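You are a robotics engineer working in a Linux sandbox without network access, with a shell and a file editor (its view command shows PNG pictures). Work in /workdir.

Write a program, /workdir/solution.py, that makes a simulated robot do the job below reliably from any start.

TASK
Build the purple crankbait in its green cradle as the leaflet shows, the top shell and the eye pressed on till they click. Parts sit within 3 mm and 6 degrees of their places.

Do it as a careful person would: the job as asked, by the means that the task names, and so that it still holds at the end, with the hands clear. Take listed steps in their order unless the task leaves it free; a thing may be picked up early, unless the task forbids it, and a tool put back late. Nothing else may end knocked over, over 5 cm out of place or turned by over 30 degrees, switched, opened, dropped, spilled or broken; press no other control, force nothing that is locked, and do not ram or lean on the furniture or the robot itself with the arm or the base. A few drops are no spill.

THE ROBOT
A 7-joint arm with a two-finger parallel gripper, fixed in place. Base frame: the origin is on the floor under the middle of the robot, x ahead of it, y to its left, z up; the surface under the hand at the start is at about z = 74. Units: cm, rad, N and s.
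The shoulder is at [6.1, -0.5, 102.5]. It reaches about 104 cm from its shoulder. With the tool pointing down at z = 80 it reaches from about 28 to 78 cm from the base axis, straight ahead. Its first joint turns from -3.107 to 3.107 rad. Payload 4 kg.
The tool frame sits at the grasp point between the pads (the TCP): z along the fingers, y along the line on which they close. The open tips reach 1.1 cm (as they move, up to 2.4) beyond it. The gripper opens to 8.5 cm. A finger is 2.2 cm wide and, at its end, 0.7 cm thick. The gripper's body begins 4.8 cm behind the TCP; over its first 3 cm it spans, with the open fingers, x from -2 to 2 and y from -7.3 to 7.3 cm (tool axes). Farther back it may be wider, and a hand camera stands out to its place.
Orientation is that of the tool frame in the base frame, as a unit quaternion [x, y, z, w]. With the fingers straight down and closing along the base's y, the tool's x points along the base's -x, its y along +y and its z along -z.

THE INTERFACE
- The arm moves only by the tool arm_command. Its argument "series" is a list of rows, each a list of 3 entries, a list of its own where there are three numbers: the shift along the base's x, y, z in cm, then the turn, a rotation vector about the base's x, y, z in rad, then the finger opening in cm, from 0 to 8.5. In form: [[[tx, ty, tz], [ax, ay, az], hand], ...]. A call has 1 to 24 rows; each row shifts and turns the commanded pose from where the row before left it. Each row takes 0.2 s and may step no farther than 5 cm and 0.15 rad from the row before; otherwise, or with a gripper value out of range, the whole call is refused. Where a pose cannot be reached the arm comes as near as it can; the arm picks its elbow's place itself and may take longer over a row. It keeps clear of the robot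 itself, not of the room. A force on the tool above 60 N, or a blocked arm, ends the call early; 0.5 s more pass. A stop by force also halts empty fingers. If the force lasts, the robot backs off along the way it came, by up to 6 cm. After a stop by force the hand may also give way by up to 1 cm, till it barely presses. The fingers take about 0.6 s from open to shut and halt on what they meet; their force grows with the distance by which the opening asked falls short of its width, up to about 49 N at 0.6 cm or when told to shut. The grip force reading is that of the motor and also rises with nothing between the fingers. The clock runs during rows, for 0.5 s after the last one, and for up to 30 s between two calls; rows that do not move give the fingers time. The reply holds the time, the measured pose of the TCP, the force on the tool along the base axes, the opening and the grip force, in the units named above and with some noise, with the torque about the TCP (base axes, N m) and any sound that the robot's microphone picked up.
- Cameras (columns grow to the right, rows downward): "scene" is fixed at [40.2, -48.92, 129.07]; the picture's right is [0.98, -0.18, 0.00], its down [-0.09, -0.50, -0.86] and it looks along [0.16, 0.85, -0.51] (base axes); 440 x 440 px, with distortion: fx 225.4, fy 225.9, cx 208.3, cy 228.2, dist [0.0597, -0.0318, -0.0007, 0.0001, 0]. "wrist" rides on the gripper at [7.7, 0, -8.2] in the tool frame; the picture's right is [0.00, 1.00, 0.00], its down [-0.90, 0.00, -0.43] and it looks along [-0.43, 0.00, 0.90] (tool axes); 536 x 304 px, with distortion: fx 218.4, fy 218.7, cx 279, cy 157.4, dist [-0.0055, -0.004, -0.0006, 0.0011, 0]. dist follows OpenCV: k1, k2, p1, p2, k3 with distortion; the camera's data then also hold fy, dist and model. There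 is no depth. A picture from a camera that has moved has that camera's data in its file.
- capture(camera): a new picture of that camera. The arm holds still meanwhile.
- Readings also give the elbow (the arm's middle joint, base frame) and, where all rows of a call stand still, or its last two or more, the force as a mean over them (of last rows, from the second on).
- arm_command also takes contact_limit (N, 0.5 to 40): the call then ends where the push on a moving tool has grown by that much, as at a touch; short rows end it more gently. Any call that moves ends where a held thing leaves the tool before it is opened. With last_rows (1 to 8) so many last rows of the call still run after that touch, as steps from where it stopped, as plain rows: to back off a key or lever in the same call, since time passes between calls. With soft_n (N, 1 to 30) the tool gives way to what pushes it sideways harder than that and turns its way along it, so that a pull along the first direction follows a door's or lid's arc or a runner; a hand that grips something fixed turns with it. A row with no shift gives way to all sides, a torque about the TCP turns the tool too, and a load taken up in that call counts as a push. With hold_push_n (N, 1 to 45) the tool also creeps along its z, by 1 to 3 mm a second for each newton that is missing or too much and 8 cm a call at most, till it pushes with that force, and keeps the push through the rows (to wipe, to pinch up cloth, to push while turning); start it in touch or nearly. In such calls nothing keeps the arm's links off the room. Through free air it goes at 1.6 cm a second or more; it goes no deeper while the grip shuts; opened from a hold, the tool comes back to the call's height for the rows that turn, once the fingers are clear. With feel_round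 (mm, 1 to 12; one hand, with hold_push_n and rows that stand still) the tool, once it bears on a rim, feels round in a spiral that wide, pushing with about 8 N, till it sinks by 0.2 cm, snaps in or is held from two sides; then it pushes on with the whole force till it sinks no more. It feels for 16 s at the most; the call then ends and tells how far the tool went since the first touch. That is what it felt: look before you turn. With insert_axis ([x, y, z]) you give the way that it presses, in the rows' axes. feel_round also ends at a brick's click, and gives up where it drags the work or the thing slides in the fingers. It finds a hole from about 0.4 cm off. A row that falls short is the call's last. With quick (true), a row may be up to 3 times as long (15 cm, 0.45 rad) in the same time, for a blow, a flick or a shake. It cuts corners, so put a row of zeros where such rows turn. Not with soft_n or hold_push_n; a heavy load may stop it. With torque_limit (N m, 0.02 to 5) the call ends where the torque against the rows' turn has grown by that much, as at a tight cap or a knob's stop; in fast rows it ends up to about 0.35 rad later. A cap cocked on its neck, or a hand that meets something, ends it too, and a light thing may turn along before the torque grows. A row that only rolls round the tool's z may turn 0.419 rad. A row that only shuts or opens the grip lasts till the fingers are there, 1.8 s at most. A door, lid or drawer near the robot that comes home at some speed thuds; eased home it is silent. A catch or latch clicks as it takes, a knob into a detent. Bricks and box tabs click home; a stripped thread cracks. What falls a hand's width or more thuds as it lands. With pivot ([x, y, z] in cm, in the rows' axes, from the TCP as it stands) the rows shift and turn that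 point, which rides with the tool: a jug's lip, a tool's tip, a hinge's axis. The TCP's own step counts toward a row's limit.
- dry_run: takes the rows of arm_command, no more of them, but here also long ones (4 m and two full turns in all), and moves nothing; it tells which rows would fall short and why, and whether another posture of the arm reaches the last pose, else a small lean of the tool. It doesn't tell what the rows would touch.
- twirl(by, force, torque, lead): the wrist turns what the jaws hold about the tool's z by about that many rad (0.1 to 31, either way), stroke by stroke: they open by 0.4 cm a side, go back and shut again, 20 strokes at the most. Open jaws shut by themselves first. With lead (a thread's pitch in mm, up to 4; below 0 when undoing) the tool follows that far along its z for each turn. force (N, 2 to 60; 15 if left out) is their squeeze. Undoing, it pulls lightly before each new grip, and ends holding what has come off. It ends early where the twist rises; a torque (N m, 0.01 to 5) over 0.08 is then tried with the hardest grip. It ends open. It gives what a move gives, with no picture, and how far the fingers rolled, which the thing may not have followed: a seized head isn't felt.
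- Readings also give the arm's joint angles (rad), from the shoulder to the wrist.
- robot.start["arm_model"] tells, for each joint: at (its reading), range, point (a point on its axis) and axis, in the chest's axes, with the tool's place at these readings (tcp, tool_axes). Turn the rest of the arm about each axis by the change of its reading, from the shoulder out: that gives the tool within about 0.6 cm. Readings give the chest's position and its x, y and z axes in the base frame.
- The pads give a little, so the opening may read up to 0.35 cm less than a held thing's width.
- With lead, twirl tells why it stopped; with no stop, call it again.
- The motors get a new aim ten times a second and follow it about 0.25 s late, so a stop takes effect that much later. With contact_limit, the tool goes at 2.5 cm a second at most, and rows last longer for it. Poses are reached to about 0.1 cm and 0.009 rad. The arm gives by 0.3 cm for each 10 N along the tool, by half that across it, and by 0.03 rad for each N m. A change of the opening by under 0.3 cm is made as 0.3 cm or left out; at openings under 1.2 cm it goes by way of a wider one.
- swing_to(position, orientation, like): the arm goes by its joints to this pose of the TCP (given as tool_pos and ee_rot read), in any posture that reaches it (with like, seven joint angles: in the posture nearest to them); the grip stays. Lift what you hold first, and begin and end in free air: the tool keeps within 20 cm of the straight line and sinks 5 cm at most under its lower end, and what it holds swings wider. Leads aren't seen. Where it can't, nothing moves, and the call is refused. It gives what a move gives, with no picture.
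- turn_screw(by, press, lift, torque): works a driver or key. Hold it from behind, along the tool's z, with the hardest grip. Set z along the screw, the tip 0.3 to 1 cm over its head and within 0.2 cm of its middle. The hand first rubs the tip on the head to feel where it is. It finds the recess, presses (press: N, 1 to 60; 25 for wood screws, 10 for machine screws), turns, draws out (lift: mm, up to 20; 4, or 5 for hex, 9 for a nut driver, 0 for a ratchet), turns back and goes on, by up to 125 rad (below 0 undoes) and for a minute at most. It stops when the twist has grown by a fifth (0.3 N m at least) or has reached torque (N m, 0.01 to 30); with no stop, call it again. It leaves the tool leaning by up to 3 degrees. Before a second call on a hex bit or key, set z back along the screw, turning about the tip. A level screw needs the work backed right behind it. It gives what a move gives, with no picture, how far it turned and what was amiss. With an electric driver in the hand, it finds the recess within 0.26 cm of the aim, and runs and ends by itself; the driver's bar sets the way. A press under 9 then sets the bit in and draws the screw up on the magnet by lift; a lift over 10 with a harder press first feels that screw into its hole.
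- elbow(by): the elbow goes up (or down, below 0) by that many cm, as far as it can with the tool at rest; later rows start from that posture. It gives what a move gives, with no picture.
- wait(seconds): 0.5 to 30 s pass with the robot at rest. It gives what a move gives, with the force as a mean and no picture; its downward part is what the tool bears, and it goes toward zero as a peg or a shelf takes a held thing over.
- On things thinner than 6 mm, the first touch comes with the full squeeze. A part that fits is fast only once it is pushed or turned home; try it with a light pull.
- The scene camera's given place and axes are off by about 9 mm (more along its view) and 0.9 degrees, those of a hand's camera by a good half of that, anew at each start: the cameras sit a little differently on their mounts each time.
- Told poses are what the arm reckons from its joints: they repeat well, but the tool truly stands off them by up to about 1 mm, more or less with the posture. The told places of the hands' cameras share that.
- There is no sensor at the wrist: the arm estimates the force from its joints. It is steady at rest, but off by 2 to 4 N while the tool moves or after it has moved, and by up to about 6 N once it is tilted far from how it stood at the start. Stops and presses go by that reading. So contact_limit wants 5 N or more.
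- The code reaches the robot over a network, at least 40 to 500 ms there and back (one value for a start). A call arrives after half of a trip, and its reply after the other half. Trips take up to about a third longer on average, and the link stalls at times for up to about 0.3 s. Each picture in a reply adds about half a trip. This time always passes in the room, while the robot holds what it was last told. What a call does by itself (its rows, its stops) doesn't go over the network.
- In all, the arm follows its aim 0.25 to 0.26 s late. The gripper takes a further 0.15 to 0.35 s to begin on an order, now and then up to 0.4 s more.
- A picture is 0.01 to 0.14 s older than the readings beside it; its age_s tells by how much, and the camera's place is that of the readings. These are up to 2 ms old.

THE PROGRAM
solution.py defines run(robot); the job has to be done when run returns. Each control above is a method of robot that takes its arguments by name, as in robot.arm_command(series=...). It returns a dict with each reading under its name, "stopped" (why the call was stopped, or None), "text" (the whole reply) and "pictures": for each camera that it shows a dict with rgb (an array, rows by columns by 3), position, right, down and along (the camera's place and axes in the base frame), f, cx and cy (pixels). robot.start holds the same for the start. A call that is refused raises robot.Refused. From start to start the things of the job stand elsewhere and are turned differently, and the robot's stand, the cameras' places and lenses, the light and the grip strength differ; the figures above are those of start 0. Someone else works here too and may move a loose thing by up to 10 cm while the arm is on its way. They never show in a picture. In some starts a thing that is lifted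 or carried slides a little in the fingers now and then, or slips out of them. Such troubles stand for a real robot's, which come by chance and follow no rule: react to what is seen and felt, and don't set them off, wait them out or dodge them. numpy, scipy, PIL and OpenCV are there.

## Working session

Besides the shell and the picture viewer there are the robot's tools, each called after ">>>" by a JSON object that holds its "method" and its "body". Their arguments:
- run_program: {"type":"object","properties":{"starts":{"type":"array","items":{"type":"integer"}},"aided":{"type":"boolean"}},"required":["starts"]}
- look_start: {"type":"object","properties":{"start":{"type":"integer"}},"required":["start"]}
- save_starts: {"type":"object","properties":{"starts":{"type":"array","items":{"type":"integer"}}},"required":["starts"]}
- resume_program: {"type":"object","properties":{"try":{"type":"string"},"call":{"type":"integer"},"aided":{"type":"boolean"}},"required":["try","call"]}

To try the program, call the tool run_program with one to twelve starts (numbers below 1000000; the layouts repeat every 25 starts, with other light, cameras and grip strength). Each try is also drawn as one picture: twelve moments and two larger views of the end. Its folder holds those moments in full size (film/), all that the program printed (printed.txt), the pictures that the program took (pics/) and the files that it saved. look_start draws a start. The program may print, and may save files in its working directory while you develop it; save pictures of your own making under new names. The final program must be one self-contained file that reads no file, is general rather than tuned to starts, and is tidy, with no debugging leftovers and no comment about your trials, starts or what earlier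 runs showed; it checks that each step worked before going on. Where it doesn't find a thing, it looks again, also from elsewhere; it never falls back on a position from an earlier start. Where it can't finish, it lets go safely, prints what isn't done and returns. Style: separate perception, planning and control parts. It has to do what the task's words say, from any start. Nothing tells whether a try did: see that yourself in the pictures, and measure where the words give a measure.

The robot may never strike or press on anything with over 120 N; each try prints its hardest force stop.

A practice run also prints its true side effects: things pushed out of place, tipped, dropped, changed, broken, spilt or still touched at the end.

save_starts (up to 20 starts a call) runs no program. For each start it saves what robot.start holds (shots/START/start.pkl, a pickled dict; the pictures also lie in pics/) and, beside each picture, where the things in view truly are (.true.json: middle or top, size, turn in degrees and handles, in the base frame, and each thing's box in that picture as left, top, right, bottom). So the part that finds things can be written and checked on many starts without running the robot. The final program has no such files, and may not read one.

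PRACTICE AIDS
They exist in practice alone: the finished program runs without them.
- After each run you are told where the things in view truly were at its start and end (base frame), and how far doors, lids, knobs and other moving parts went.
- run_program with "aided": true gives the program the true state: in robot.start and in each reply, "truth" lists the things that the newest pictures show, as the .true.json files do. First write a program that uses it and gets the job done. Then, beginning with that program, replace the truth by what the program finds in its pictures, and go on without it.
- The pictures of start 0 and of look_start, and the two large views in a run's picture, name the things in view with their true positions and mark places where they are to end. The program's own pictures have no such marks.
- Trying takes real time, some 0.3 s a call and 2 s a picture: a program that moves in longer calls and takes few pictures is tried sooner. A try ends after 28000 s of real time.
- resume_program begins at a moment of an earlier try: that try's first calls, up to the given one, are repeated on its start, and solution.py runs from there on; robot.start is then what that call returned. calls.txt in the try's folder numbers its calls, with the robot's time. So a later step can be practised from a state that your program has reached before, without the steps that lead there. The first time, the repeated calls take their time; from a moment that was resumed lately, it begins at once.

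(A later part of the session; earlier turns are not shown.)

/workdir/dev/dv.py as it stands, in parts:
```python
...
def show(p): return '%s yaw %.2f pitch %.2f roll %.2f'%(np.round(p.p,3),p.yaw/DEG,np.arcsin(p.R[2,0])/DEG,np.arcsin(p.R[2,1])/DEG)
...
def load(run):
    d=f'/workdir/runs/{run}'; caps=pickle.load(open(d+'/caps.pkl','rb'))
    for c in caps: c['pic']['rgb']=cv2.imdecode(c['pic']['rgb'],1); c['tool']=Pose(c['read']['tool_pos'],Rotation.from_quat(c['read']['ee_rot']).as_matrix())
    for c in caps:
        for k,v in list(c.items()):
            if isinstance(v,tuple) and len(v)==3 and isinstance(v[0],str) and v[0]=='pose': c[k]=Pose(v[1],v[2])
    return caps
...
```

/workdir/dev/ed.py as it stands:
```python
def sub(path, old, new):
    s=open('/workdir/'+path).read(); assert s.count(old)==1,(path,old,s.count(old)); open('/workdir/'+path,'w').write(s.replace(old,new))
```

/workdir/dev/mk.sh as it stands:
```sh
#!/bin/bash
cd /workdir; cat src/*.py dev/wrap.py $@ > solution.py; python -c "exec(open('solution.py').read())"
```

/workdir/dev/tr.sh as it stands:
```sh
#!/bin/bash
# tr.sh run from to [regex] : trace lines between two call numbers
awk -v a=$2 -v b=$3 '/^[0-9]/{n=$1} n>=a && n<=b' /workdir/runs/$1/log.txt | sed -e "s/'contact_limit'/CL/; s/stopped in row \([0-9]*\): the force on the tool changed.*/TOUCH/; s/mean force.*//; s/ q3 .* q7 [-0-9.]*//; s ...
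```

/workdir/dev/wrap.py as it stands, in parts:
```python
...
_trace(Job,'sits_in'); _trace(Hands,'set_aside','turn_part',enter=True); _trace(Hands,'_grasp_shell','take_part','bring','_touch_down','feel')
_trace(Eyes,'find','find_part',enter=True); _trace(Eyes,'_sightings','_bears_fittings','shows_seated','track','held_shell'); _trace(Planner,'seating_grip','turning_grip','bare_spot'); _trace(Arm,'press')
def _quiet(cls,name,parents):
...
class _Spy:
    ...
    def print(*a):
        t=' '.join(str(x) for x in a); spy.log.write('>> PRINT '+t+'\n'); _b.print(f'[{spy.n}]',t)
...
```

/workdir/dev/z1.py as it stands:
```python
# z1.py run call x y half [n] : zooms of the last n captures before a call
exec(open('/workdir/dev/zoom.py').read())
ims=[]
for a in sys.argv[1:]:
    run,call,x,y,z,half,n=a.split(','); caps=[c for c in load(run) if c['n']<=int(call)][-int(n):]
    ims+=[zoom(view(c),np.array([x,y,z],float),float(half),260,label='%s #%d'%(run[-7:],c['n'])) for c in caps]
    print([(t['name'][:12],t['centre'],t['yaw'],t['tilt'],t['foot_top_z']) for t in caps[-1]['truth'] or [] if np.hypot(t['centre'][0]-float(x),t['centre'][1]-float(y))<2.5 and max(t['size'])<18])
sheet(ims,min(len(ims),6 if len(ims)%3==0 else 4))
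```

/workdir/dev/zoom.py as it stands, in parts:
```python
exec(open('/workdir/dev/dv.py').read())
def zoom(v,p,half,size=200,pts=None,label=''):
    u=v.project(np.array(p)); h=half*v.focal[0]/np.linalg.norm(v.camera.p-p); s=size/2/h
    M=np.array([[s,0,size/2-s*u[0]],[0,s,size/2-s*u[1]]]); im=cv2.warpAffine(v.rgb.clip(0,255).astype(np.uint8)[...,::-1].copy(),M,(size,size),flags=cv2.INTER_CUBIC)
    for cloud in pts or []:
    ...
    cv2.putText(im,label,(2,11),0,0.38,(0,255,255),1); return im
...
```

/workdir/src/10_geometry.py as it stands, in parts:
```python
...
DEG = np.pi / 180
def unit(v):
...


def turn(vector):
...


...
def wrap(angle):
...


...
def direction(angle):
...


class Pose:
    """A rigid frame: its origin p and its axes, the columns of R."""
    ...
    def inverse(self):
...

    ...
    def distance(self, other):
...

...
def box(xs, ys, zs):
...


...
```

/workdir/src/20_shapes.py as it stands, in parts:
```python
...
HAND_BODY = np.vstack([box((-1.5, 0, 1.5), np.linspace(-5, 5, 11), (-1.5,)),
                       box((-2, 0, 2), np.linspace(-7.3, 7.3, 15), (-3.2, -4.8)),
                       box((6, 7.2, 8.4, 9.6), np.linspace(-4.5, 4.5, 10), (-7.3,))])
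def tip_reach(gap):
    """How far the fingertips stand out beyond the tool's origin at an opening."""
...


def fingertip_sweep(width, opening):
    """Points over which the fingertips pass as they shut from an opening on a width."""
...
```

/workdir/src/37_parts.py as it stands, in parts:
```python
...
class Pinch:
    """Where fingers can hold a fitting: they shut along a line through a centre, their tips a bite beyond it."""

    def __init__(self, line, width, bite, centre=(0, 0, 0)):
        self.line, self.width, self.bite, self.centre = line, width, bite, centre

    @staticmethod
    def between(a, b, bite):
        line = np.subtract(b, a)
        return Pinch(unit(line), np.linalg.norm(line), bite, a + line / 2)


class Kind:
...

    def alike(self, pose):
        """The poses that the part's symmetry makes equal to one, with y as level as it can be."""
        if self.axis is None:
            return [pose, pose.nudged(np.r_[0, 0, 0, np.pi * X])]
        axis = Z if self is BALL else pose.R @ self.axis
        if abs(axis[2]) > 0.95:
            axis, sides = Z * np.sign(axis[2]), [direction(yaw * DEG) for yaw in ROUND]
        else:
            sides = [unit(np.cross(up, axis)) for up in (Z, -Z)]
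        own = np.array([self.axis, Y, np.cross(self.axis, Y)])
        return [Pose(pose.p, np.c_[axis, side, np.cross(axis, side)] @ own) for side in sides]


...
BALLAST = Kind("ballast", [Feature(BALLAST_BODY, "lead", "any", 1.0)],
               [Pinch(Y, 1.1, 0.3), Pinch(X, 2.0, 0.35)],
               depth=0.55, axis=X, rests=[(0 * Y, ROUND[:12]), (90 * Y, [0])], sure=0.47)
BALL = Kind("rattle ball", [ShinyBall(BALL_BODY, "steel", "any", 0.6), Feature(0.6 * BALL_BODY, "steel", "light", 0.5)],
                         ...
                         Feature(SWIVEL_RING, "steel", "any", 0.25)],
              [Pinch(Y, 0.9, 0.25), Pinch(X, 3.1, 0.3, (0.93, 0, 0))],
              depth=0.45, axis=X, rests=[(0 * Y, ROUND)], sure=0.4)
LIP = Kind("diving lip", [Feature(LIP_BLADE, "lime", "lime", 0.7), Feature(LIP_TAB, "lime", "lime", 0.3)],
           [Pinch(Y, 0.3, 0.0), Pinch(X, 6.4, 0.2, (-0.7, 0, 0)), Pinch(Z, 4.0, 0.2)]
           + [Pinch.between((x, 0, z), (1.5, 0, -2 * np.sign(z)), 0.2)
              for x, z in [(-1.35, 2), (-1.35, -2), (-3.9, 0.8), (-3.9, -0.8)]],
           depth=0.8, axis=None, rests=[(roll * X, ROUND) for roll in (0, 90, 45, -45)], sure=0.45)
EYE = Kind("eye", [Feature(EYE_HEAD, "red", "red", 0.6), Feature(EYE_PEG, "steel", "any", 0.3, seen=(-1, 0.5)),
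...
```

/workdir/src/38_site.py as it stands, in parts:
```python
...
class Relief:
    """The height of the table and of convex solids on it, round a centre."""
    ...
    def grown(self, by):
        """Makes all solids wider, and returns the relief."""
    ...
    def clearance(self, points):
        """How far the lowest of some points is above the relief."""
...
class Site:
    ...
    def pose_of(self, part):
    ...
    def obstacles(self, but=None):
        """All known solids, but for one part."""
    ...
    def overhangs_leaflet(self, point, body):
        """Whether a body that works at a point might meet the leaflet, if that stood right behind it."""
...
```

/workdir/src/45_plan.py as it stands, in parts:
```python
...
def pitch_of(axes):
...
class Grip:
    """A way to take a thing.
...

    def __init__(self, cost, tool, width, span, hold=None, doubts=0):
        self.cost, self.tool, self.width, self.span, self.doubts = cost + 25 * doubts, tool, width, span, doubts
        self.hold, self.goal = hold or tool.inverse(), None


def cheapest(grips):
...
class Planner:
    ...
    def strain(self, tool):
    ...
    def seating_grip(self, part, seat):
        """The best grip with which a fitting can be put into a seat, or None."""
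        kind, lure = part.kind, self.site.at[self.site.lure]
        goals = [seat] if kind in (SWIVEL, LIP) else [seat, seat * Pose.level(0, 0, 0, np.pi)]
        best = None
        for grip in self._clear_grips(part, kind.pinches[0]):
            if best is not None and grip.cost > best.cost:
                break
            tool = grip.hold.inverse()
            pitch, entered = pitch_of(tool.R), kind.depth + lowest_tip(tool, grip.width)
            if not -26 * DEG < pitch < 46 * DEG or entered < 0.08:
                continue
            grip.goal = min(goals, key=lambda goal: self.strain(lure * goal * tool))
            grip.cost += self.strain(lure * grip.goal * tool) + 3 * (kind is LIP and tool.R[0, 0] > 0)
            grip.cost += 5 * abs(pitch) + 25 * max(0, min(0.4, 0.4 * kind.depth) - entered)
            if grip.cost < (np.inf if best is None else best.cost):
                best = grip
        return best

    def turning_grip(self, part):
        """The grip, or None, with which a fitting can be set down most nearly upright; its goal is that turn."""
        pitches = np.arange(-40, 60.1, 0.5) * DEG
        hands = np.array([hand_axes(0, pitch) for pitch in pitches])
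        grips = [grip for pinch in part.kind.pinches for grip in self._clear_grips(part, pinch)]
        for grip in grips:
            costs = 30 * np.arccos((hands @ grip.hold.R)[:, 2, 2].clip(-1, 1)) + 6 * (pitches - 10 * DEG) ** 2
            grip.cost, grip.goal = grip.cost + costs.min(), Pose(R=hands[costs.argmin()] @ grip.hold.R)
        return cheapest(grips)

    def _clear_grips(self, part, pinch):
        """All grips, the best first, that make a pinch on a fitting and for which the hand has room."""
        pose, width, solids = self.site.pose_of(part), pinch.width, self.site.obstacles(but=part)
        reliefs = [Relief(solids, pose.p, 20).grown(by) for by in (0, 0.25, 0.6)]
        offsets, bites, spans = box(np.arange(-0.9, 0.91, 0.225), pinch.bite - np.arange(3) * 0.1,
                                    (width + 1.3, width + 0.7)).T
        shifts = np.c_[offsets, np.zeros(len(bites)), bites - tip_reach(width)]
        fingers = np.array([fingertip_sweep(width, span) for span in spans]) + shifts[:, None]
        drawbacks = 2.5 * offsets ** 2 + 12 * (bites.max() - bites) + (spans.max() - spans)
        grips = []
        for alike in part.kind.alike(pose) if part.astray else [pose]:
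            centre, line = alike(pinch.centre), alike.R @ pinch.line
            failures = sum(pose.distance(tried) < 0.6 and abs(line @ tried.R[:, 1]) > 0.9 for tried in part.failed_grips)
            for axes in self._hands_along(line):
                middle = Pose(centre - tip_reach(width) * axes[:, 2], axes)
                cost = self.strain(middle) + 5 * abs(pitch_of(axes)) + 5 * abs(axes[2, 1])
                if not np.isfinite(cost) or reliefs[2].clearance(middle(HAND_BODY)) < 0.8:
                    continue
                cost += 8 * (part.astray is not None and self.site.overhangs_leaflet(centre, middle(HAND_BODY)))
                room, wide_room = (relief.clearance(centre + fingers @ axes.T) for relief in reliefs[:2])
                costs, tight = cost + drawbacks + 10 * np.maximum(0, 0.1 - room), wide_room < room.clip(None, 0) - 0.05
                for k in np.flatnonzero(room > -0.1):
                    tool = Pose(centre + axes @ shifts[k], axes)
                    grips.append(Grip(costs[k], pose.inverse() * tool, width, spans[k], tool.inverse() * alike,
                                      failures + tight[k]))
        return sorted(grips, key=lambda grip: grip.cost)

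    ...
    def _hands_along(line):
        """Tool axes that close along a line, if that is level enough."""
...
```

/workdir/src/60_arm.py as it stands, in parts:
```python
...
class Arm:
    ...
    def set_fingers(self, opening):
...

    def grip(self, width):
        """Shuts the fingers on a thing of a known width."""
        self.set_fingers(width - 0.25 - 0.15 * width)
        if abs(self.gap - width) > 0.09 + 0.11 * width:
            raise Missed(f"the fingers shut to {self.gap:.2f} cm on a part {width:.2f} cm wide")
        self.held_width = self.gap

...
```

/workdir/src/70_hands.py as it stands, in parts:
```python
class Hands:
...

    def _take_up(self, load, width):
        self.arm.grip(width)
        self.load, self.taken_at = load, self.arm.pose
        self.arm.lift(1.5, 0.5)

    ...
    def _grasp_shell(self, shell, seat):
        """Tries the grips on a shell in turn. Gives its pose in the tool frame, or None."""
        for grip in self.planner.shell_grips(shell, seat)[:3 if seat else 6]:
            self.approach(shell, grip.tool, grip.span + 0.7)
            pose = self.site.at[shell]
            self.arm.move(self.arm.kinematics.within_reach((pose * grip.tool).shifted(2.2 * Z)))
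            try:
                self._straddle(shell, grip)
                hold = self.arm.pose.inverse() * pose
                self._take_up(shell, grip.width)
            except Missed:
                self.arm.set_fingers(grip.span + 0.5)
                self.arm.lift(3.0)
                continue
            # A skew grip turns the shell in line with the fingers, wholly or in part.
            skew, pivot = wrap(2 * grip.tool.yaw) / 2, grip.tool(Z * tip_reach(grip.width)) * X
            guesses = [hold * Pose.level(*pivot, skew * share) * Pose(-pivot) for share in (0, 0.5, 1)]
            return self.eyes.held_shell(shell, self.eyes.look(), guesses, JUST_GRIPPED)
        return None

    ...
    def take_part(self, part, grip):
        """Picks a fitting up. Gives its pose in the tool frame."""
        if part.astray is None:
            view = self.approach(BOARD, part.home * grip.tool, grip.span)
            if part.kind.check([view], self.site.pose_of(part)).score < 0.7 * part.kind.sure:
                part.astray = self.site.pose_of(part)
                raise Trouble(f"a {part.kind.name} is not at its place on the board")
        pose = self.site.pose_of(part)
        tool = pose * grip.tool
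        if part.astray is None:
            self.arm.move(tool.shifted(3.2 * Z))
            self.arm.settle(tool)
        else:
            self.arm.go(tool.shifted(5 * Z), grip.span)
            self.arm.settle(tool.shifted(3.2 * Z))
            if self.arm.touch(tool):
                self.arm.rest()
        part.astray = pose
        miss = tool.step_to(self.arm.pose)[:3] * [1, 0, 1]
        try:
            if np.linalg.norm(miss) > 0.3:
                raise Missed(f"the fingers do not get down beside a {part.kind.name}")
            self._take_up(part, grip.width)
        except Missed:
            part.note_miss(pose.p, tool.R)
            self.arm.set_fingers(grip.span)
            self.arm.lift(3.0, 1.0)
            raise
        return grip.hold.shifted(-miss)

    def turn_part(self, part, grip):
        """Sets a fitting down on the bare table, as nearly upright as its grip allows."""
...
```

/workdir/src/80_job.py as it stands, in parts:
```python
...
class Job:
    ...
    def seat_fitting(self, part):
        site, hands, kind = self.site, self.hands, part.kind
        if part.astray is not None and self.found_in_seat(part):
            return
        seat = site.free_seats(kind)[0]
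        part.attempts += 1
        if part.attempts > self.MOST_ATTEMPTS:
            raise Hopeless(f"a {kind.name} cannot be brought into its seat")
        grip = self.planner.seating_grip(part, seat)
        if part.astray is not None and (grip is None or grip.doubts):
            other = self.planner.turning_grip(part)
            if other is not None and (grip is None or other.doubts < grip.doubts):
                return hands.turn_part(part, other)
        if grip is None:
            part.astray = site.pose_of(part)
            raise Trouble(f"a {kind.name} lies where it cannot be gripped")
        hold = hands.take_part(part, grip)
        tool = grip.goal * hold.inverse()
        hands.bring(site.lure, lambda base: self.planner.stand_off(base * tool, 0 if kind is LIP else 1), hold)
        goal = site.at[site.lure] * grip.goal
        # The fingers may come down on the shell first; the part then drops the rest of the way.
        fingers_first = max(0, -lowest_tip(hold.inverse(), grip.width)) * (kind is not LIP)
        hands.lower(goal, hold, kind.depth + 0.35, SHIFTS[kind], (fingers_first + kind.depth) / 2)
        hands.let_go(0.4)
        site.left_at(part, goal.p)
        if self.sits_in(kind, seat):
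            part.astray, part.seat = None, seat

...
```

```bash
cd /workdir && python dev/z1.py 027_start20,516,26.6,-57,74.4,6,3 027_start23,137,32.1,-56.4,74.5,6,3 027_start17,460,22.6,-66.5,75.5,6,3 027_start22,882,66,-2,77,6,3 | cut -c1-300; dev/tr.sh 027_start18 98 176 "4.50, 0.20|feel|PRINT|sits_in|found_in_seat.*=|_grip" 330 | sed 's/_sightings([^=]*=/sight/' | cut -c1-170
```

```text
[('brass swivel', [26.6, -57.0, 74.4], 161.0, 165, [73.9, 75.0])]
[('lead ballast', [32.1, -56.4, 74.5], -63.0, 150, [73.8, 75.3])]
[]
[]
PRINT Trouble: the part slipped out of the fingers
sight S(0.69 [63.93 5.41 77.21] y2 p-0 r0) S(0.65 [63.67 5.46 77.61] y-4 p-15 r-2) S(0.59 [63.73 5.58 77.74] y2 p0 r0) 
feel([64.03 5.42 77.19] y2 p0 r0) = 1.05 
sits_in(ballast, [ 1.31 -1.16 0. ] y0 p0 r0) = False 
feel([64.03 5.42 77.19] y2 p0 r0) = 0.51 
sight S(0.90 [63.96 5.43 77.19] y2 p0 r-0) S(0.81 [63.95 5.43 77.23] y2 p2 r0) S(0.61 [63.85 5.63 77.74] y1 p0 r0) 
found_in_seat(ballast@[62.95 5.39 81.07] y0 p0 r0) = False [1.8s]
seating_grip(ballast@[63.96 5.43 77.19] y2 p0 r-0, [ 1.31 -1.16 0. ] y0 p0 r0) = None 
turning_grip(ballast@[63.96 5.43 77.19] y2 p0 r-0) = None 
PRINT Trouble: a ballast lies where it cannot be gripped
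sight S(0.89 [63.96 5.42 77.17] y2 p0 r0) S(0.81 [63.95 5.42 77.15] y2 p2 r-2) S(0.57 [63.83 5.64 77.74] y0 p0 r0) 
feel([64.02 5.43 77.19] y2 p0 r0) = 0.50 
sits_in(ballast, [ 1.31 -1.16 0. ] y0 p0 r0) = True 
found_in_seat(ballast@[63.96 5.43 77.19] y2 p0 r-0) = True 
seating_grip(rattle ball, [-3.4 1.1 0. ] y0 p0 r0) = Grip(c0.0 d0 [-0.01 0. 2.05] y-0 p0 r-180 w1.20 s2.50 hold [-0.01 0. 2.05] y-0 p0 r-180) 
PRINT DROP rattle ball [58.2 6.8 83.5]
```

View /tmp/v/a.png

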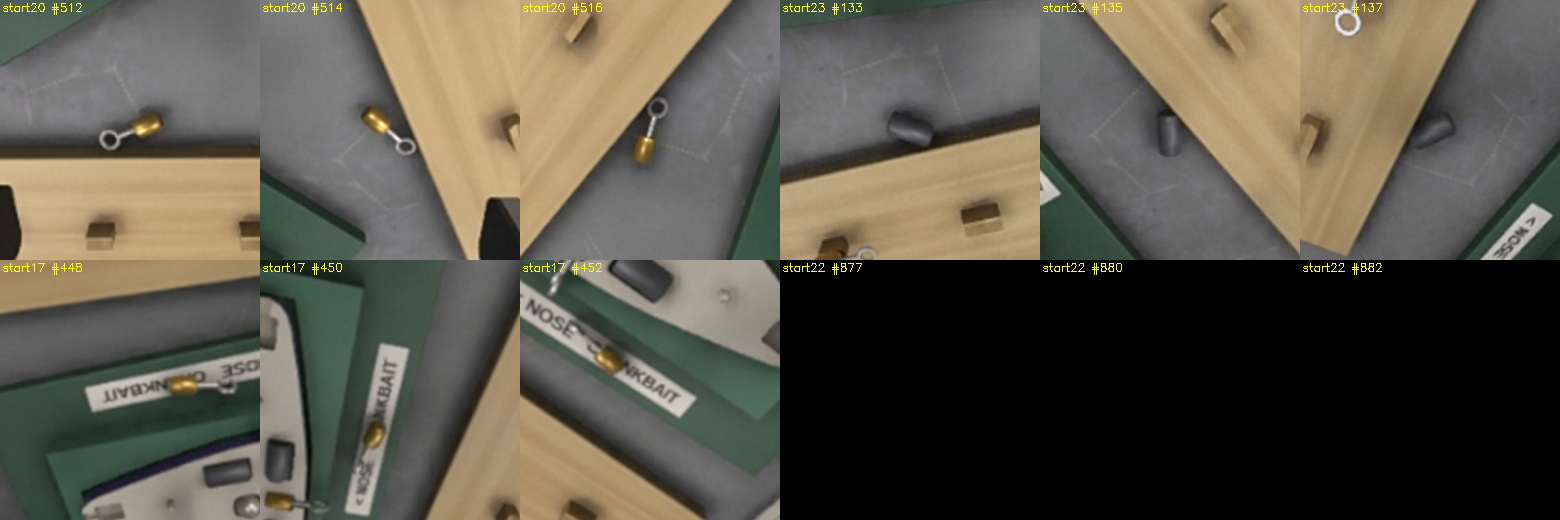

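```bash
cd /workdir && python - <<'E'
import sys; sys.path.insert(0,'dev')
from ed import sub
sub('src/37_parts.py','''    """Where fingers can hold a fitting: they shut along a line through a centre, their tips a bite beyond it."""

    def __init__(self, line, width, bite, centre=(0, 0, 0)):
        self.line, self.width, self.bite, self.centre = line, width, bite, centre

    @staticmethod
    def between(a, b, bite):
        line = np.subtract(b, a)
        return Pinch(unit(line), np.linalg.norm(line), bite, a + line / 2)
''','''    """Where fingers can hold a fitting: they shut along a line through a centre, their tips a bite beyond it.

    If the fitting turns between them, it may become narrower by the slack.
    """

    def __init__(self, line, width, bite, centre=(0, 0, 0), slack=0.0):
        self.line, self.width, self.bite, self.centre, self.slack = line, width, bite, centre, slack
''')
sub('src/37_parts.py','''           [Pinch(Y, 0.3, 0.0), Pinch(X, 6.4, 0.2, (-0.7, 0, 0)), Pinch(Z, 4.0, 0.2)]
           + [Pinch.between((x, 0, z), (1.5, 0, -2 * np.sign(z)), 0.2)
              for x, z in [(-1.35, 2), (-1.35, -2), (-3.9, 0.8), (-3.9, -0.8)]],
''','''           [Pinch(Y, 0.3, 0.0), Pinch(X, 6.4, 0.2, (-0.7, 0, 0))],
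''')
sub('src/37_parts.py','''               [Pinch(Y, 1.1, 0.3), Pinch(X, 2.0, 0.35)],
               depth''','''               [Pinch(Y, 1.1, 0.3)], depth''')
sub('src/37_parts.py','''              [Pinch(Y, 0.9, 0.25), Pinch(X, 3.1, 0.3, (0.93, 0, 0))],
              depth''','''              [Pinch(Y, 0.9, 0.25)], depth''')
sub('src/37_parts.py','''    def alike(self, pose):''','''    def rough_pinches(self, pose):
        """Pinches from all sides between the outermost points of the part, where these face each other."""
        cloud, lines = pose(self.cloud), [direction(yaw * DEG) for yaw in range(0, 180, 10)]
        narrowest = min(np.ptp(cloud @ line) for line in lines)
        for line in lines:
            along = cloud @ line
            a, b = cloud[along < along.min() + 0.1].mean(0), cloud[along > along.max() - 0.1].mean(0)
            centre, width = (a + b) / 2, np.ptp(along)
            if np.linalg.norm(np.cross(b - a, line)) < min(1.5, 0.6 * width):
                bite = np.clip(centre[2] - cloud[:, 2].min() - 0.1, 0.2, 0.4)
                yield Pinch(line @ pose.R, width, bite, pose.inverse()(centre), width - narrowest)

    def alike(self, pose):''')
sub('src/45_plan.py','''    def __init__(self, cost, tool, width, span, hold=None, doubts=0):
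        self.cost, self.tool, self.width, self.span, self.doubts = cost + 25 * doubts, tool, width, span, doubts
        self.hold, self.goal = hold or tool.inverse(), None
''','''    def __init__(self, cost, tool, width, span, hold=None, doubts=0, slack=0.0):
        self.cost, self.tool, self.width, self.span, self.doubts = cost + 25 * doubts, tool, width, span, doubts
        self.hold, self.slack, self.goal = hold or tool.inverse(), slack, None
''')
sub('src/45_plan.py','''        for grip in self._clear_grips(part, kind.pinches[0]):''','''        for grip in self._clear_grips(part, kind.pinches[:1], kind.alike(pose) if part.astray else [pose]):''')
sub('src/45_plan.py','''        kind, lure = part.kind, self.site.at[self.site.lure]
''','''        kind, pose, lure = part.kind, self.site.pose_of(part), self.site.at[self.site.lure]
''')
sub('src/45_plan.py','''        grips = [grip for pinch in part.kind.pinches for grip in self._clear_grips(part, pinch)]
''','''        grips = self._clear_grips(part, part.kind.pinches, part.kind.alike(part.astray))
''')
s=open('src/45_plan.py').read()
a=s.index('    def _clear_grips('); b=s.index('    @staticmethod\n    def _hands_along')
s=s[:a]+'''    def moving_grip(self, part):
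        """Any grip, or None, with which a fitting can be taken out of a tight place; its goal is no turn."""
        grip = cheapest(self._clear_grips(part, part.kind.rough_pinches(part.astray), [part.astray]))
        if grip is not None:
            grip.goal = Pose(R=part.astray.R)
        return grip

    def _clear_grips(self, part, pinches, poses):
        """All grips for which the hand has room, the best first, on a fitting taken to lie in any of some poses."""
        solids = self.site.obstacles(but=part)
        reliefs = [Relief(solids, poses[0].p, 20).grown(by) for by in (0, 0.25, 0.6)]
        return sorted((grip for pinch in pinches for pose in poses for grip in self._grips(part, pinch, pose, reliefs)),
                      key=lambda grip: grip.cost)

    def _grips(self, part, pinch, pose, reliefs):
        centre, line, width = pose(pinch.centre), pose.R @ pinch.line, pinch.width
        offsets, bites, spans = box(np.arange(-0.9, 0.91, 0.225), pinch.bite - np.arange(3) * 0.1,
                                    (width + 1.3, width + 0.7)).T
        shifts = np.c_[offsets, np.zeros(len(bites)), bites - tip_reach(width)]
        fingers = np.array([fingertip_sweep(width, span) for span in spans]) + shifts[:, None]
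        drawbacks = 2.5 * offsets ** 2 + 12 * (bites.max() - bites) + (spans.max() - spans) + 2 * pinch.slack
        failures = sum(pose.distance(tried) < 0.6 and abs(line @ tried.R[:, 1]) > 0.9 for tried in part.failed_grips)
        to_part = self.site.pose_of(part).inverse()
        for axes in self._hands_along(line):
            middle = Pose(centre - tip_reach(width) * axes[:, 2], axes)
            cost = self.strain(middle) + 5 * abs(pitch_of(axes)) + 5 * abs(axes[2, 1])
            if not np.isfinite(cost) or reliefs[2].clearance(middle(HAND_BODY)) < 0.8:
                continue
            cost += 8 * (part.astray is not None and self.site.overhangs_leaflet(centre, middle(HAND_BODY)))
            room, wide_room = (relief.clearance(centre + fingers @ axes.T) for relief in reliefs[:2])
            costs, tight = cost + drawbacks + 10 * np.maximum(0, 0.1 - room), wide_room < room.clip(None, 0) - 0.05
            for k in np.flatnonzero(room > -0.1):
                tool = Pose(centre + axes @ shifts[k], axes)
                yield Grip(costs[k], to_part * tool, width, spans[k], tool.inverse() * pose,
                           failures + tight[k], pinch.slack)

'''+s[b:]
open('src/45_plan.py','w').write(s)
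sub('src/60_arm.py','''    def grip(self, width):
        """Shuts the fingers on a thing of a known width."""
        self.set_fingers(width - 0.25 - 0.15 * width)
        if abs(self.gap - width) > 0.09 + 0.11 * width:
''','''    def grip(self, width, slack):
        """Shuts the fingers on a thing of a known width, which may turn out narrower by the slack."""
        self.set_fingers(0.85 * (width - slack) - 0.25)
        if not 0.89 * (width - slack) - 0.09 < self.gap < 1.11 * width + 0.09:
''')
sub('src/70_hands.py','''    def _take_up(self, load, width):
        self.arm.grip(width)''','''    def _take_up(self, load, grip):
        self.arm.grip(grip.width, grip.slack)''')
sub('src/70_hands.py','self._take_up(shell, grip.width)','self._take_up(shell, grip)')
sub('src/70_hands.py','self._take_up(part, grip.width)','self._take_up(part, grip)')
sub('src/80_job.py','''            other = self.planner.turning_grip(part)
            if other is not None and (grip is None or other.doubts < grip.doubts):
                return hands.turn_part(part, other)
''','''            options = filter(None, [grip, self.planner.turning_grip(part), self.planner.moving_grip(part)])
            surest = min(options, key=lambda option: option.doubts, default=None)
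            if surest is not grip:
                return hands.turn_part(part, surest)
''')
sub('dev/wrap.py',"'turning_grip',","'turning_grip','moving_grip',")
E
dev/tr.sh 027_start17 440 700 "4.50, 0.20.*S.0.[4-9]|PRINT|_grip|CL.*-3\.|fit open" 330 | sed 's/_sightings([^=]*=/sight/; s/_grip([^=]*=//' | cut -c1-150 | head -30;  dev/tr.sh 027_start18 177 420 "0.20|0.30|PRINT|_grip|CL.*-3\.|feel" 330 | grep -v "^[0-9]* .d\|swing\|fit " | sed 's/_sightings([^=]*=/sight/; s/_grip([^=]*=//;  s/ y[-0-9]* p[-0-9]* r[-0-9]*)/)/g' | cut -c1-130 | head -22;  python dev/z1.py 027_start18,215,58.2,6.8,77.5,3,6
```

```text
fit open shell Fit(1.00 578 [ 27.88 -61.29 77.21] y-88 p-1 r-3) d[-0.02 -0. 0.23 -0.01 0.01 0. ]
sight S(0.50 [ 22.74 -64.07 75.63] y-91 p0 r0) S(0.50 [ 22.73 -64.1 75.63] y82 p0 r0) S(0.49 [ 22.75 -64.11 75.71] y83 p4 r-0) 
seating Grip(c3.3 d0 [0.75 0. 2.21] y0 p4 r180 w0.90 s1.60 hold [0.75 0. 2.21] y0 p4 r180) 
461 {CL: 6.0, d: [-0.01, -0.0, -3.2], g: 1.6} p[22.72, -64.83, 78.26] F[-1.8, 2.1, 0.5] gap 1.64/0.1 TOUCH
PRINT Trouble: the fingers do not get down beside a swivel
fit open shell Fit(1.00 289 [ 27.97 -61.33 77.01] y-88 p0 r-1) d[ 0.05 0.09 -0.17 -0.01 -0. -0. ]
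fit open shell Fit(1.00 578 [ 27.97 -61.33 77.08] y-88 p-0 r-1) d[-0. -0. 0.07 -0. 0. 0. ]
sight S(0.49 [ 22.76 -64.11 75.63] y-90 p0 r0) S(0.49 [ 22.77 -64.1 75.77] y82 p7 r2) S(0.47 [ 22.76 -64.1 75.73] y-92 p-8 r-0) 
seating Grip(c26.1 d1 [-0.45 0. 2.15] y0 p0 r180 w0.90 s1.60 hold [-0.45 -0. 2.15] y0 p0 r180) 
turning Grip(c0.3 d0 [0.93 0. 2.01] y90 p0 r180 w3.10 s4.40 hold [ 0.93 -0. 2.01] y90 p0 r180) 
495 {CL: 6.0, d: [-0.0, 0.01, -3.22], g: 4.4} p[22.81, -65.09, 78.29] F[-0.1, -0.8, 1.4] gap 4.44/0.0 TOUCH
PRINT Trouble: the fingers do not get down beside a swivel
fit open shell Fit(1.00 289 [ 27.89 -61.37 77.01] y-88 p-0 r-1) d[ 0.04 -0.09 -0.17 -0.02 0. 0. ]
fit open shell Fit(1.00 578 [ 27.9 -61.35 77.33] y-87 p-1 r-3) d[-0.02 0. 0.32 -0.03 0.02 0. ]
sight S(0.49 [ 22.68 -63.91 75.73] y80 p11 r-2) S(0.48 [ 22.71 -63.88 75.63] y71 p0 r0) S(0.47 [ 22.67 -63.87 75.63] y-106 p0 r0) 
seating None 
turning Grip(c26.8 d1 [-0.24 -0.07 2.24] y-180 p11 r178 w0.90 s1.60 hold [-0.24 0. 2.24] y180 p11 r-180) 
529 {CL: 6.0, d: [0.0, 0.01, -3.2], g: 1.6} p[22.6, -64.62, 78.18] F[-0.8, 2.2, 4.2] gap 1.64/0.1 
PRINT Trouble: the fingers shut to 0.60 cm on a part 0.90 cm wide
fit open shell Fit(1.00 289 [ 27.98 -61.27 76.97] y-88 p0 r-1) d[-0.07 0.08 -0.21 -0.03 -0. -0. ]
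fit open shell Fit(1.00 578 [ 27.98 -61.33 76.88] y-88 p1 r0) d[ 0.06 0. -0.09 0.03 -0.01 -0. ]
PRINT Trouble: a swivel was not found
fit open shell Fit(1.00 289 [ 27.91 -61.39 77. ] y-88 p-0 r-1) d[ 0.06 -0.08 -0.18 -0.02 0. 0. ]
fit open shell Fit(1.00 578 [ 27.91 -61.36 77.36] y-87 p-1 r-3) d[-0.04 0. 0.36 -0.04 0.02 0. ]
sight S(0.54 [ 23.03 -63.93 75.63] y75 p0 r0) S(0.52 [ 23.03 -63.95 75.71] y82 p6 r2) S(0.51 [ 23.03 -63.96 75.63] y-97 p0 r0) 
seating Grip(c78.2 d3 [-0.9 -0. 2.15] y-0 p0 r180 w0.90 s1.60 hold [-0.9 -0. 2.15] y-0 p0 r180) 
turning Grip(c77.8 d3 [-0.9 -0. 2.15] y180 p0 r180 w0.90 s1.60 hold [-0.9 0. 2.15] y180 p0 r180) 
672 {CL: 6.0, d: [-0.0, -0.01, -3.21], g: 1.6} p[22.77, -64.8, 78.23] F[0.6, 2.4, 1.3] gap 1.55/0.1 TOUCH
PRINT Trouble: the fingers do not get down beside a swivel
fit open shell Fit(1.00 289 [ 27.92 -61.35 77. ] y-88 p0 r-1) d[-0.01 0. -0.18 -0.02 -0. -0. ]
PRINT Trouble: the part slipped out of the fingers
sight S(0.29 [61.17 7.6 77.2 ]) S(0.26 [59.21 7.41 77.2 ]) S(0.19 [58.56 4.7 77.89]) 
sight S(0.87 [63.67 21.98 74.6 ]) S(0.80 [63.63 21.93 74.73]) S(0.24 [69.04 1.36 75.6 ]) 
sight S(0.68 [63.59 21.9 74.6 ]) S(0.66 [63.59 21.89 74.77]) S(0.08 [65.49 22.53 74.6 ]) 
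seating Grip(c0.0 d0 [0. 0. 2.05] y15 p0 r180 w1.20 s2.50 hold [0. 0. 2.05]) [1.0s]
218 {CL: 6.0, d: [0.01, -0.0, -3.21], g: 2.5} p[63.57, 21.87, 77.55] F[-0.8, -0.5, 1.1] gap 2.52/0.0 TOUCH
PRINT Trouble: the fingers do not get down beside a rattle ball
sight S(0.69 [63.57 21.92 74.6 ]) S(0.67 [63.58 21.91 74.75]) S(0.08 [64.14 18.81 74.6 ]) 
seating Grip(c0.0 d0 [0. 0. 2.05] y46 p0 r180 w1.20 s2.50 hold [0. 0. 2.05]) 
250 {CL: 6.0, d: [-0.0, 0.0, -3.19], g: 2.5} p[63.6, 21.89, 77.56] F[0.6, -0.8, 2.2] gap 2.55/0.1 TOUCH
PRINT Trouble: the fingers do not get down beside a rattle ball
sight S(0.70 [63.54 21.86 74.6 ]) S(0.68 [63.54 21.86 74.75]) S(0.09 [66.89 20.25 74.6 ]) 
seating Grip(c0.0 d0 [0. 0. 2.05] y-10 p0 r180 w1.20 s2.50 hold [0. 0. 2.05]) 
280 {CL: 6.0, d: [-0.01, -0.0, -3.19], g: 2.5} p[63.58, 21.83, 77.56] F[0.0, -0.7, 1.1] gap 2.52/0.0 TOUCH
PRINT Trouble: the fingers do not get down beside a rattle ball
sight S(0.09 [65.18 22.79 74.6 ]) S(0.08 [65.19 22.77 74.52]) S(0.08 [66.46 19.03 74.6 ]) 
sight S(0.33 [70.48 7.52 77.79]) S(0.33 [70.57 7.36 77.52]) S(0.27 [56.58 4.64 77.79]) 
sight S(0.23 [70.79 7.37 77.31]) S(0.15 [70.7 7.46 77.79]) S(0.09 [66.8 8.01 77.64]) 
sight S(0.20 [59.22 7.58 77.18]) S(0.19 [58.53 4.69 77.79]) S(0.18 [58.53 4.69 77.86]) 
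sight S(0.17 [58.52 4.75 77.79]) S(0.16 [58.49 4.76 77.86]) S(0.12 [55.98 4.14 75.79]) 
sight S(0.26 [59.77 4.99 77.35]) S(0.25 [59.2 7.52 77.18]) S(0.16 [59.58 4.83 77.79]) 
sight S(0.40 [63.47 5.43 77.35]) S(0.28 [63.24 7.66 77.18]) S(0.25 [59.71 5.04 77.41]) 
[('lead ballast', [59.3, 5.0, 77.2], 2.0, 5, [76.6, 77.8])]
```

View /tmp/v/a.png

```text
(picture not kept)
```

```bash
cd /workdir && python - <<'E'
exec(open('/workdir/dev/dv.py').read())
caps=load('027_start17')
for c in caps:
    if 'find_part' in c['tag'] and c['n'] in (452,486,520,553,554,555,663,664,665):
        b=c['cradle']
        print(c['n'],show(b),[(t['name'][:6],t['centre'],t['yaw'],t['size']) for t in c['truth'] if 'swivel' in t['name'] and t['centre'][2]<76.2 or 'cradle' in t['name']])
E
dev/tr.sh 027_start17 458 463 . 200; dev/tr.sh 027_start22 636 885 "0.20. = S.0.[3-9]|PRINT|_grip|feel|sits_in|shows_seated|set_aside|fit top" 330 | sed 's/_sightings([^=]*=/sight/; s/_grip([^=]*=//' | cut -c1-150 | head -40; python dev/z1.py 027_start22,642,60,0,77,14,2 027_start22,730,67,-2,77,5,6
```

```text
452 [ 27.881 -61.286  73.98 ] yaw -87.50 pitch 0.00 roll 0.00 [('lure c', [27.9, -61.4, 75.2], -88.0, [25.0, 13.0, 2.4]), ('brass ', [23.0, -63.2, 75.7], 80.0, [3.1, 1.0, 0.9])]
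553 [ 27.983 -61.332  73.98 ] yaw -87.74 pitch 0.00 roll 0.00 [('lure c', [27.9, -61.4, 75.2], -88.0, [25.0, 13.0, 2.4]), ('brass ', [23.3, -63.1, 75.6], 80.0, [3.1, 1.0, 0.9])]
663 [ 27.912 -61.356  73.98 ] yaw -87.45 pitch 0.00 roll 0.00 [('lure c', [27.9, -61.4, 75.2], -88.0, [25.0, 13.0, 2.4]), ('brass ', [23.3, -63.1, 75.6], 80.0, [3.1, 1.0, 0.9])]
665 [ 27.912 -61.356  73.98 ] yaw -87.45 pitch 0.00 roll 0.00 [('lure c', [27.9, -61.4, 75.2], -88.0, [25.0, 13.0, 2.4]), ('brass ', [23.3, -63.1, 75.6], 80.0, [3.1, 1.0, 0.9])]
458 {d: [-0.02, -0.0, 0.0], g: 1.6} p[22.79, -64.81, 81.05] F[-0.4, 0.0, 0.8] gap 1.64/0.0 
459 {d: [-0.02, -0.0, -0.0], g: 1.6} p[22.77, -64.81, 81.07] F[-0.3, 0.1, 0.1] gap 1.64/0.0 
460 {d: [-0.01, -0.0, -0.01], g: 1.6} p[22.76, -64.81, 81.04] F[-0.7, -0.1, 0.3] gap 1.64/0.0 
461 {CL: 6.0, d: [-0.01, -0.0, -3.2], g: 1.6} p[22.72, -64.83, 78.26] F[-1.8, 2.1, 0.5] gap 1.64/0.1 TOUCH
462 {d: [0.0, 0.0, 0.0], g: 1.6} p[22.72, -64.84, 78.27] F[-1.7, 1.8, 0.3] gap 1.64/0.1 
463 {d: [0.0, 0.0, 0.0], g: 1.6} p[22.72, -64.84, 78.27] F[-1.6, 1.8, 0.2] gap 1.64/0.1 
PRINT Trouble: the part slipped out of the fingers
fit top shell Fit(0.05 258 [54.14 7.81 74.39] y163 p-0 r8) d[-0.36 0.12 -1.21 0.14 0.01 -0.02]
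fit top shell Fit(0.96 518 [55.62 11.66 75.2 ] y51 p-9 r-14) d[-0.08 -0. 0.17 -0.01 0.01 0. ]
set_aside(top shell)
fit top shell Fit(0.95 228 [55.59 11.53 75.6 ] y51 p-9 r-15) d[-0.18 -0.15 0.35 -0.02 0.01 0. ]
fit top shell Fit(0.97 228 [55.73 11.54 77.09] y51 p-9 r-17) d[ 0.09 -0.17 -0.01 -0.02 -0. -0.01]
fit top shell Fit(0.97 228 [55.73 11.54 77.09] y51 p-9 r-17) d[ 0.09 -0.17 -0.01 -0.02 -0. -0.01]
fit top shell Fit(0.97 228 [55.73 11.54 77.09] y51 p-9 r-17) d[ 0.09 -0.17 -0.01 -0.02 -0. -0.01]
fit top shell Fit(0.97 227 [42.2 11.37 77.91] y71 p0 r0) d[-0.01 0.01 -0.02 0. 0. -0. ]
feel([56.54 0.98 77.17] y-23 p0 r0) = 0.52 
sits_in(ballast, [-3.5 -1.31 0. ] y0 p0 r0) = True 
feel([61.02 -0.79 77.17] y-23 p0 r0) = 0.49 
sits_in(ballast, [ 1.31 -1.16 0. ] y0 p0 r0) = True 
feel([57.59 3.15 77.17] y-23 p0 r0) = 0.57 
sits_in(rattle ball, [-3.4 1.1 0. ] y0 p0 r0) = True 
feel([59.47 2.45 77.17] y-23 p0 r0) = 0.56 
sits_in(rattle ball, [-1.4 1.2 0. ] y0 p0 r0) = True 
feel([61.26 1.56 77.17] y-23 p0 r0) = 0.57 
sits_in(rattle ball, [0.6 1.1 0. ] y0 p0 r0) = True 
feel([53.64 3.88 77.17] y157 p0 r0) = 0.00 
sits_in(swivel, [-7.31 0.2 0. ] y180 p0 r0) = False 
feel([58.73 -0.02 77.17] y-113 p0 r0) = 0.42 
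shows_seated(swivel, [58.73 -0.02 77.17] y-113 p0 r0) = True 
sits_in(swivel, [-1.09 -1.36 0. ] y-90 p0 r0) = True 
feel([66.9 -2.08 77.17] y-23 p0 r0) = 0.41 
shows_seated(swivel, [66.9 -2.08 77.17] y-23 p0 r0) = True 
sits_in(swivel, [7.22 0. 0. ] y0 p0 r0) = True 
shows_seated(diving lip, [51.22 1.01 77.17] y-158 p0 r0) = True 
sits_in(diving lip, [-8.39 -3.39 0. ] y-135 p0 r0) = True 
sight S(0.30 [45.71 14.31 74.45] y13 p0 r0) S(0.27 [45.72 14.31 74.41] y13 p6 r0) S(0.27 [45.82 14.12 74.45] y87 p0 r0) 
seating None 
turning None 
PRINT Trouble: a swivel lies where it cannot be gripped
fit top shell Fit(0.97 258 [42.16 11.3 73.97] y72 p1 r-8) d[-0.11 0.06 -0.03 -0.13 -0.01 0. ]
[('open lure sh', [60.3, 0.8, 76.7], -23.0, 0, [75.8, 77.7]), ('rattle ball', [59.4, 2.4, 77.2], -23.0, 3, [76.6, 77.8]), ('rattle ball', [61.3, 1.5, 77.2], -101.0, 17, [76.4, 78.0]), ('lead ballast', [61.1, -0.7, 77.2], -23.0, 74, [76.5, 77.9]), ('brass swivel', [58.3, -0.9, 77.2], -114.0, 135, [76.5, 77.9])]
[('brass swivel', [67.8, -2.4, 77.2], -24.0, 15, [76.6, 77.7])]
```

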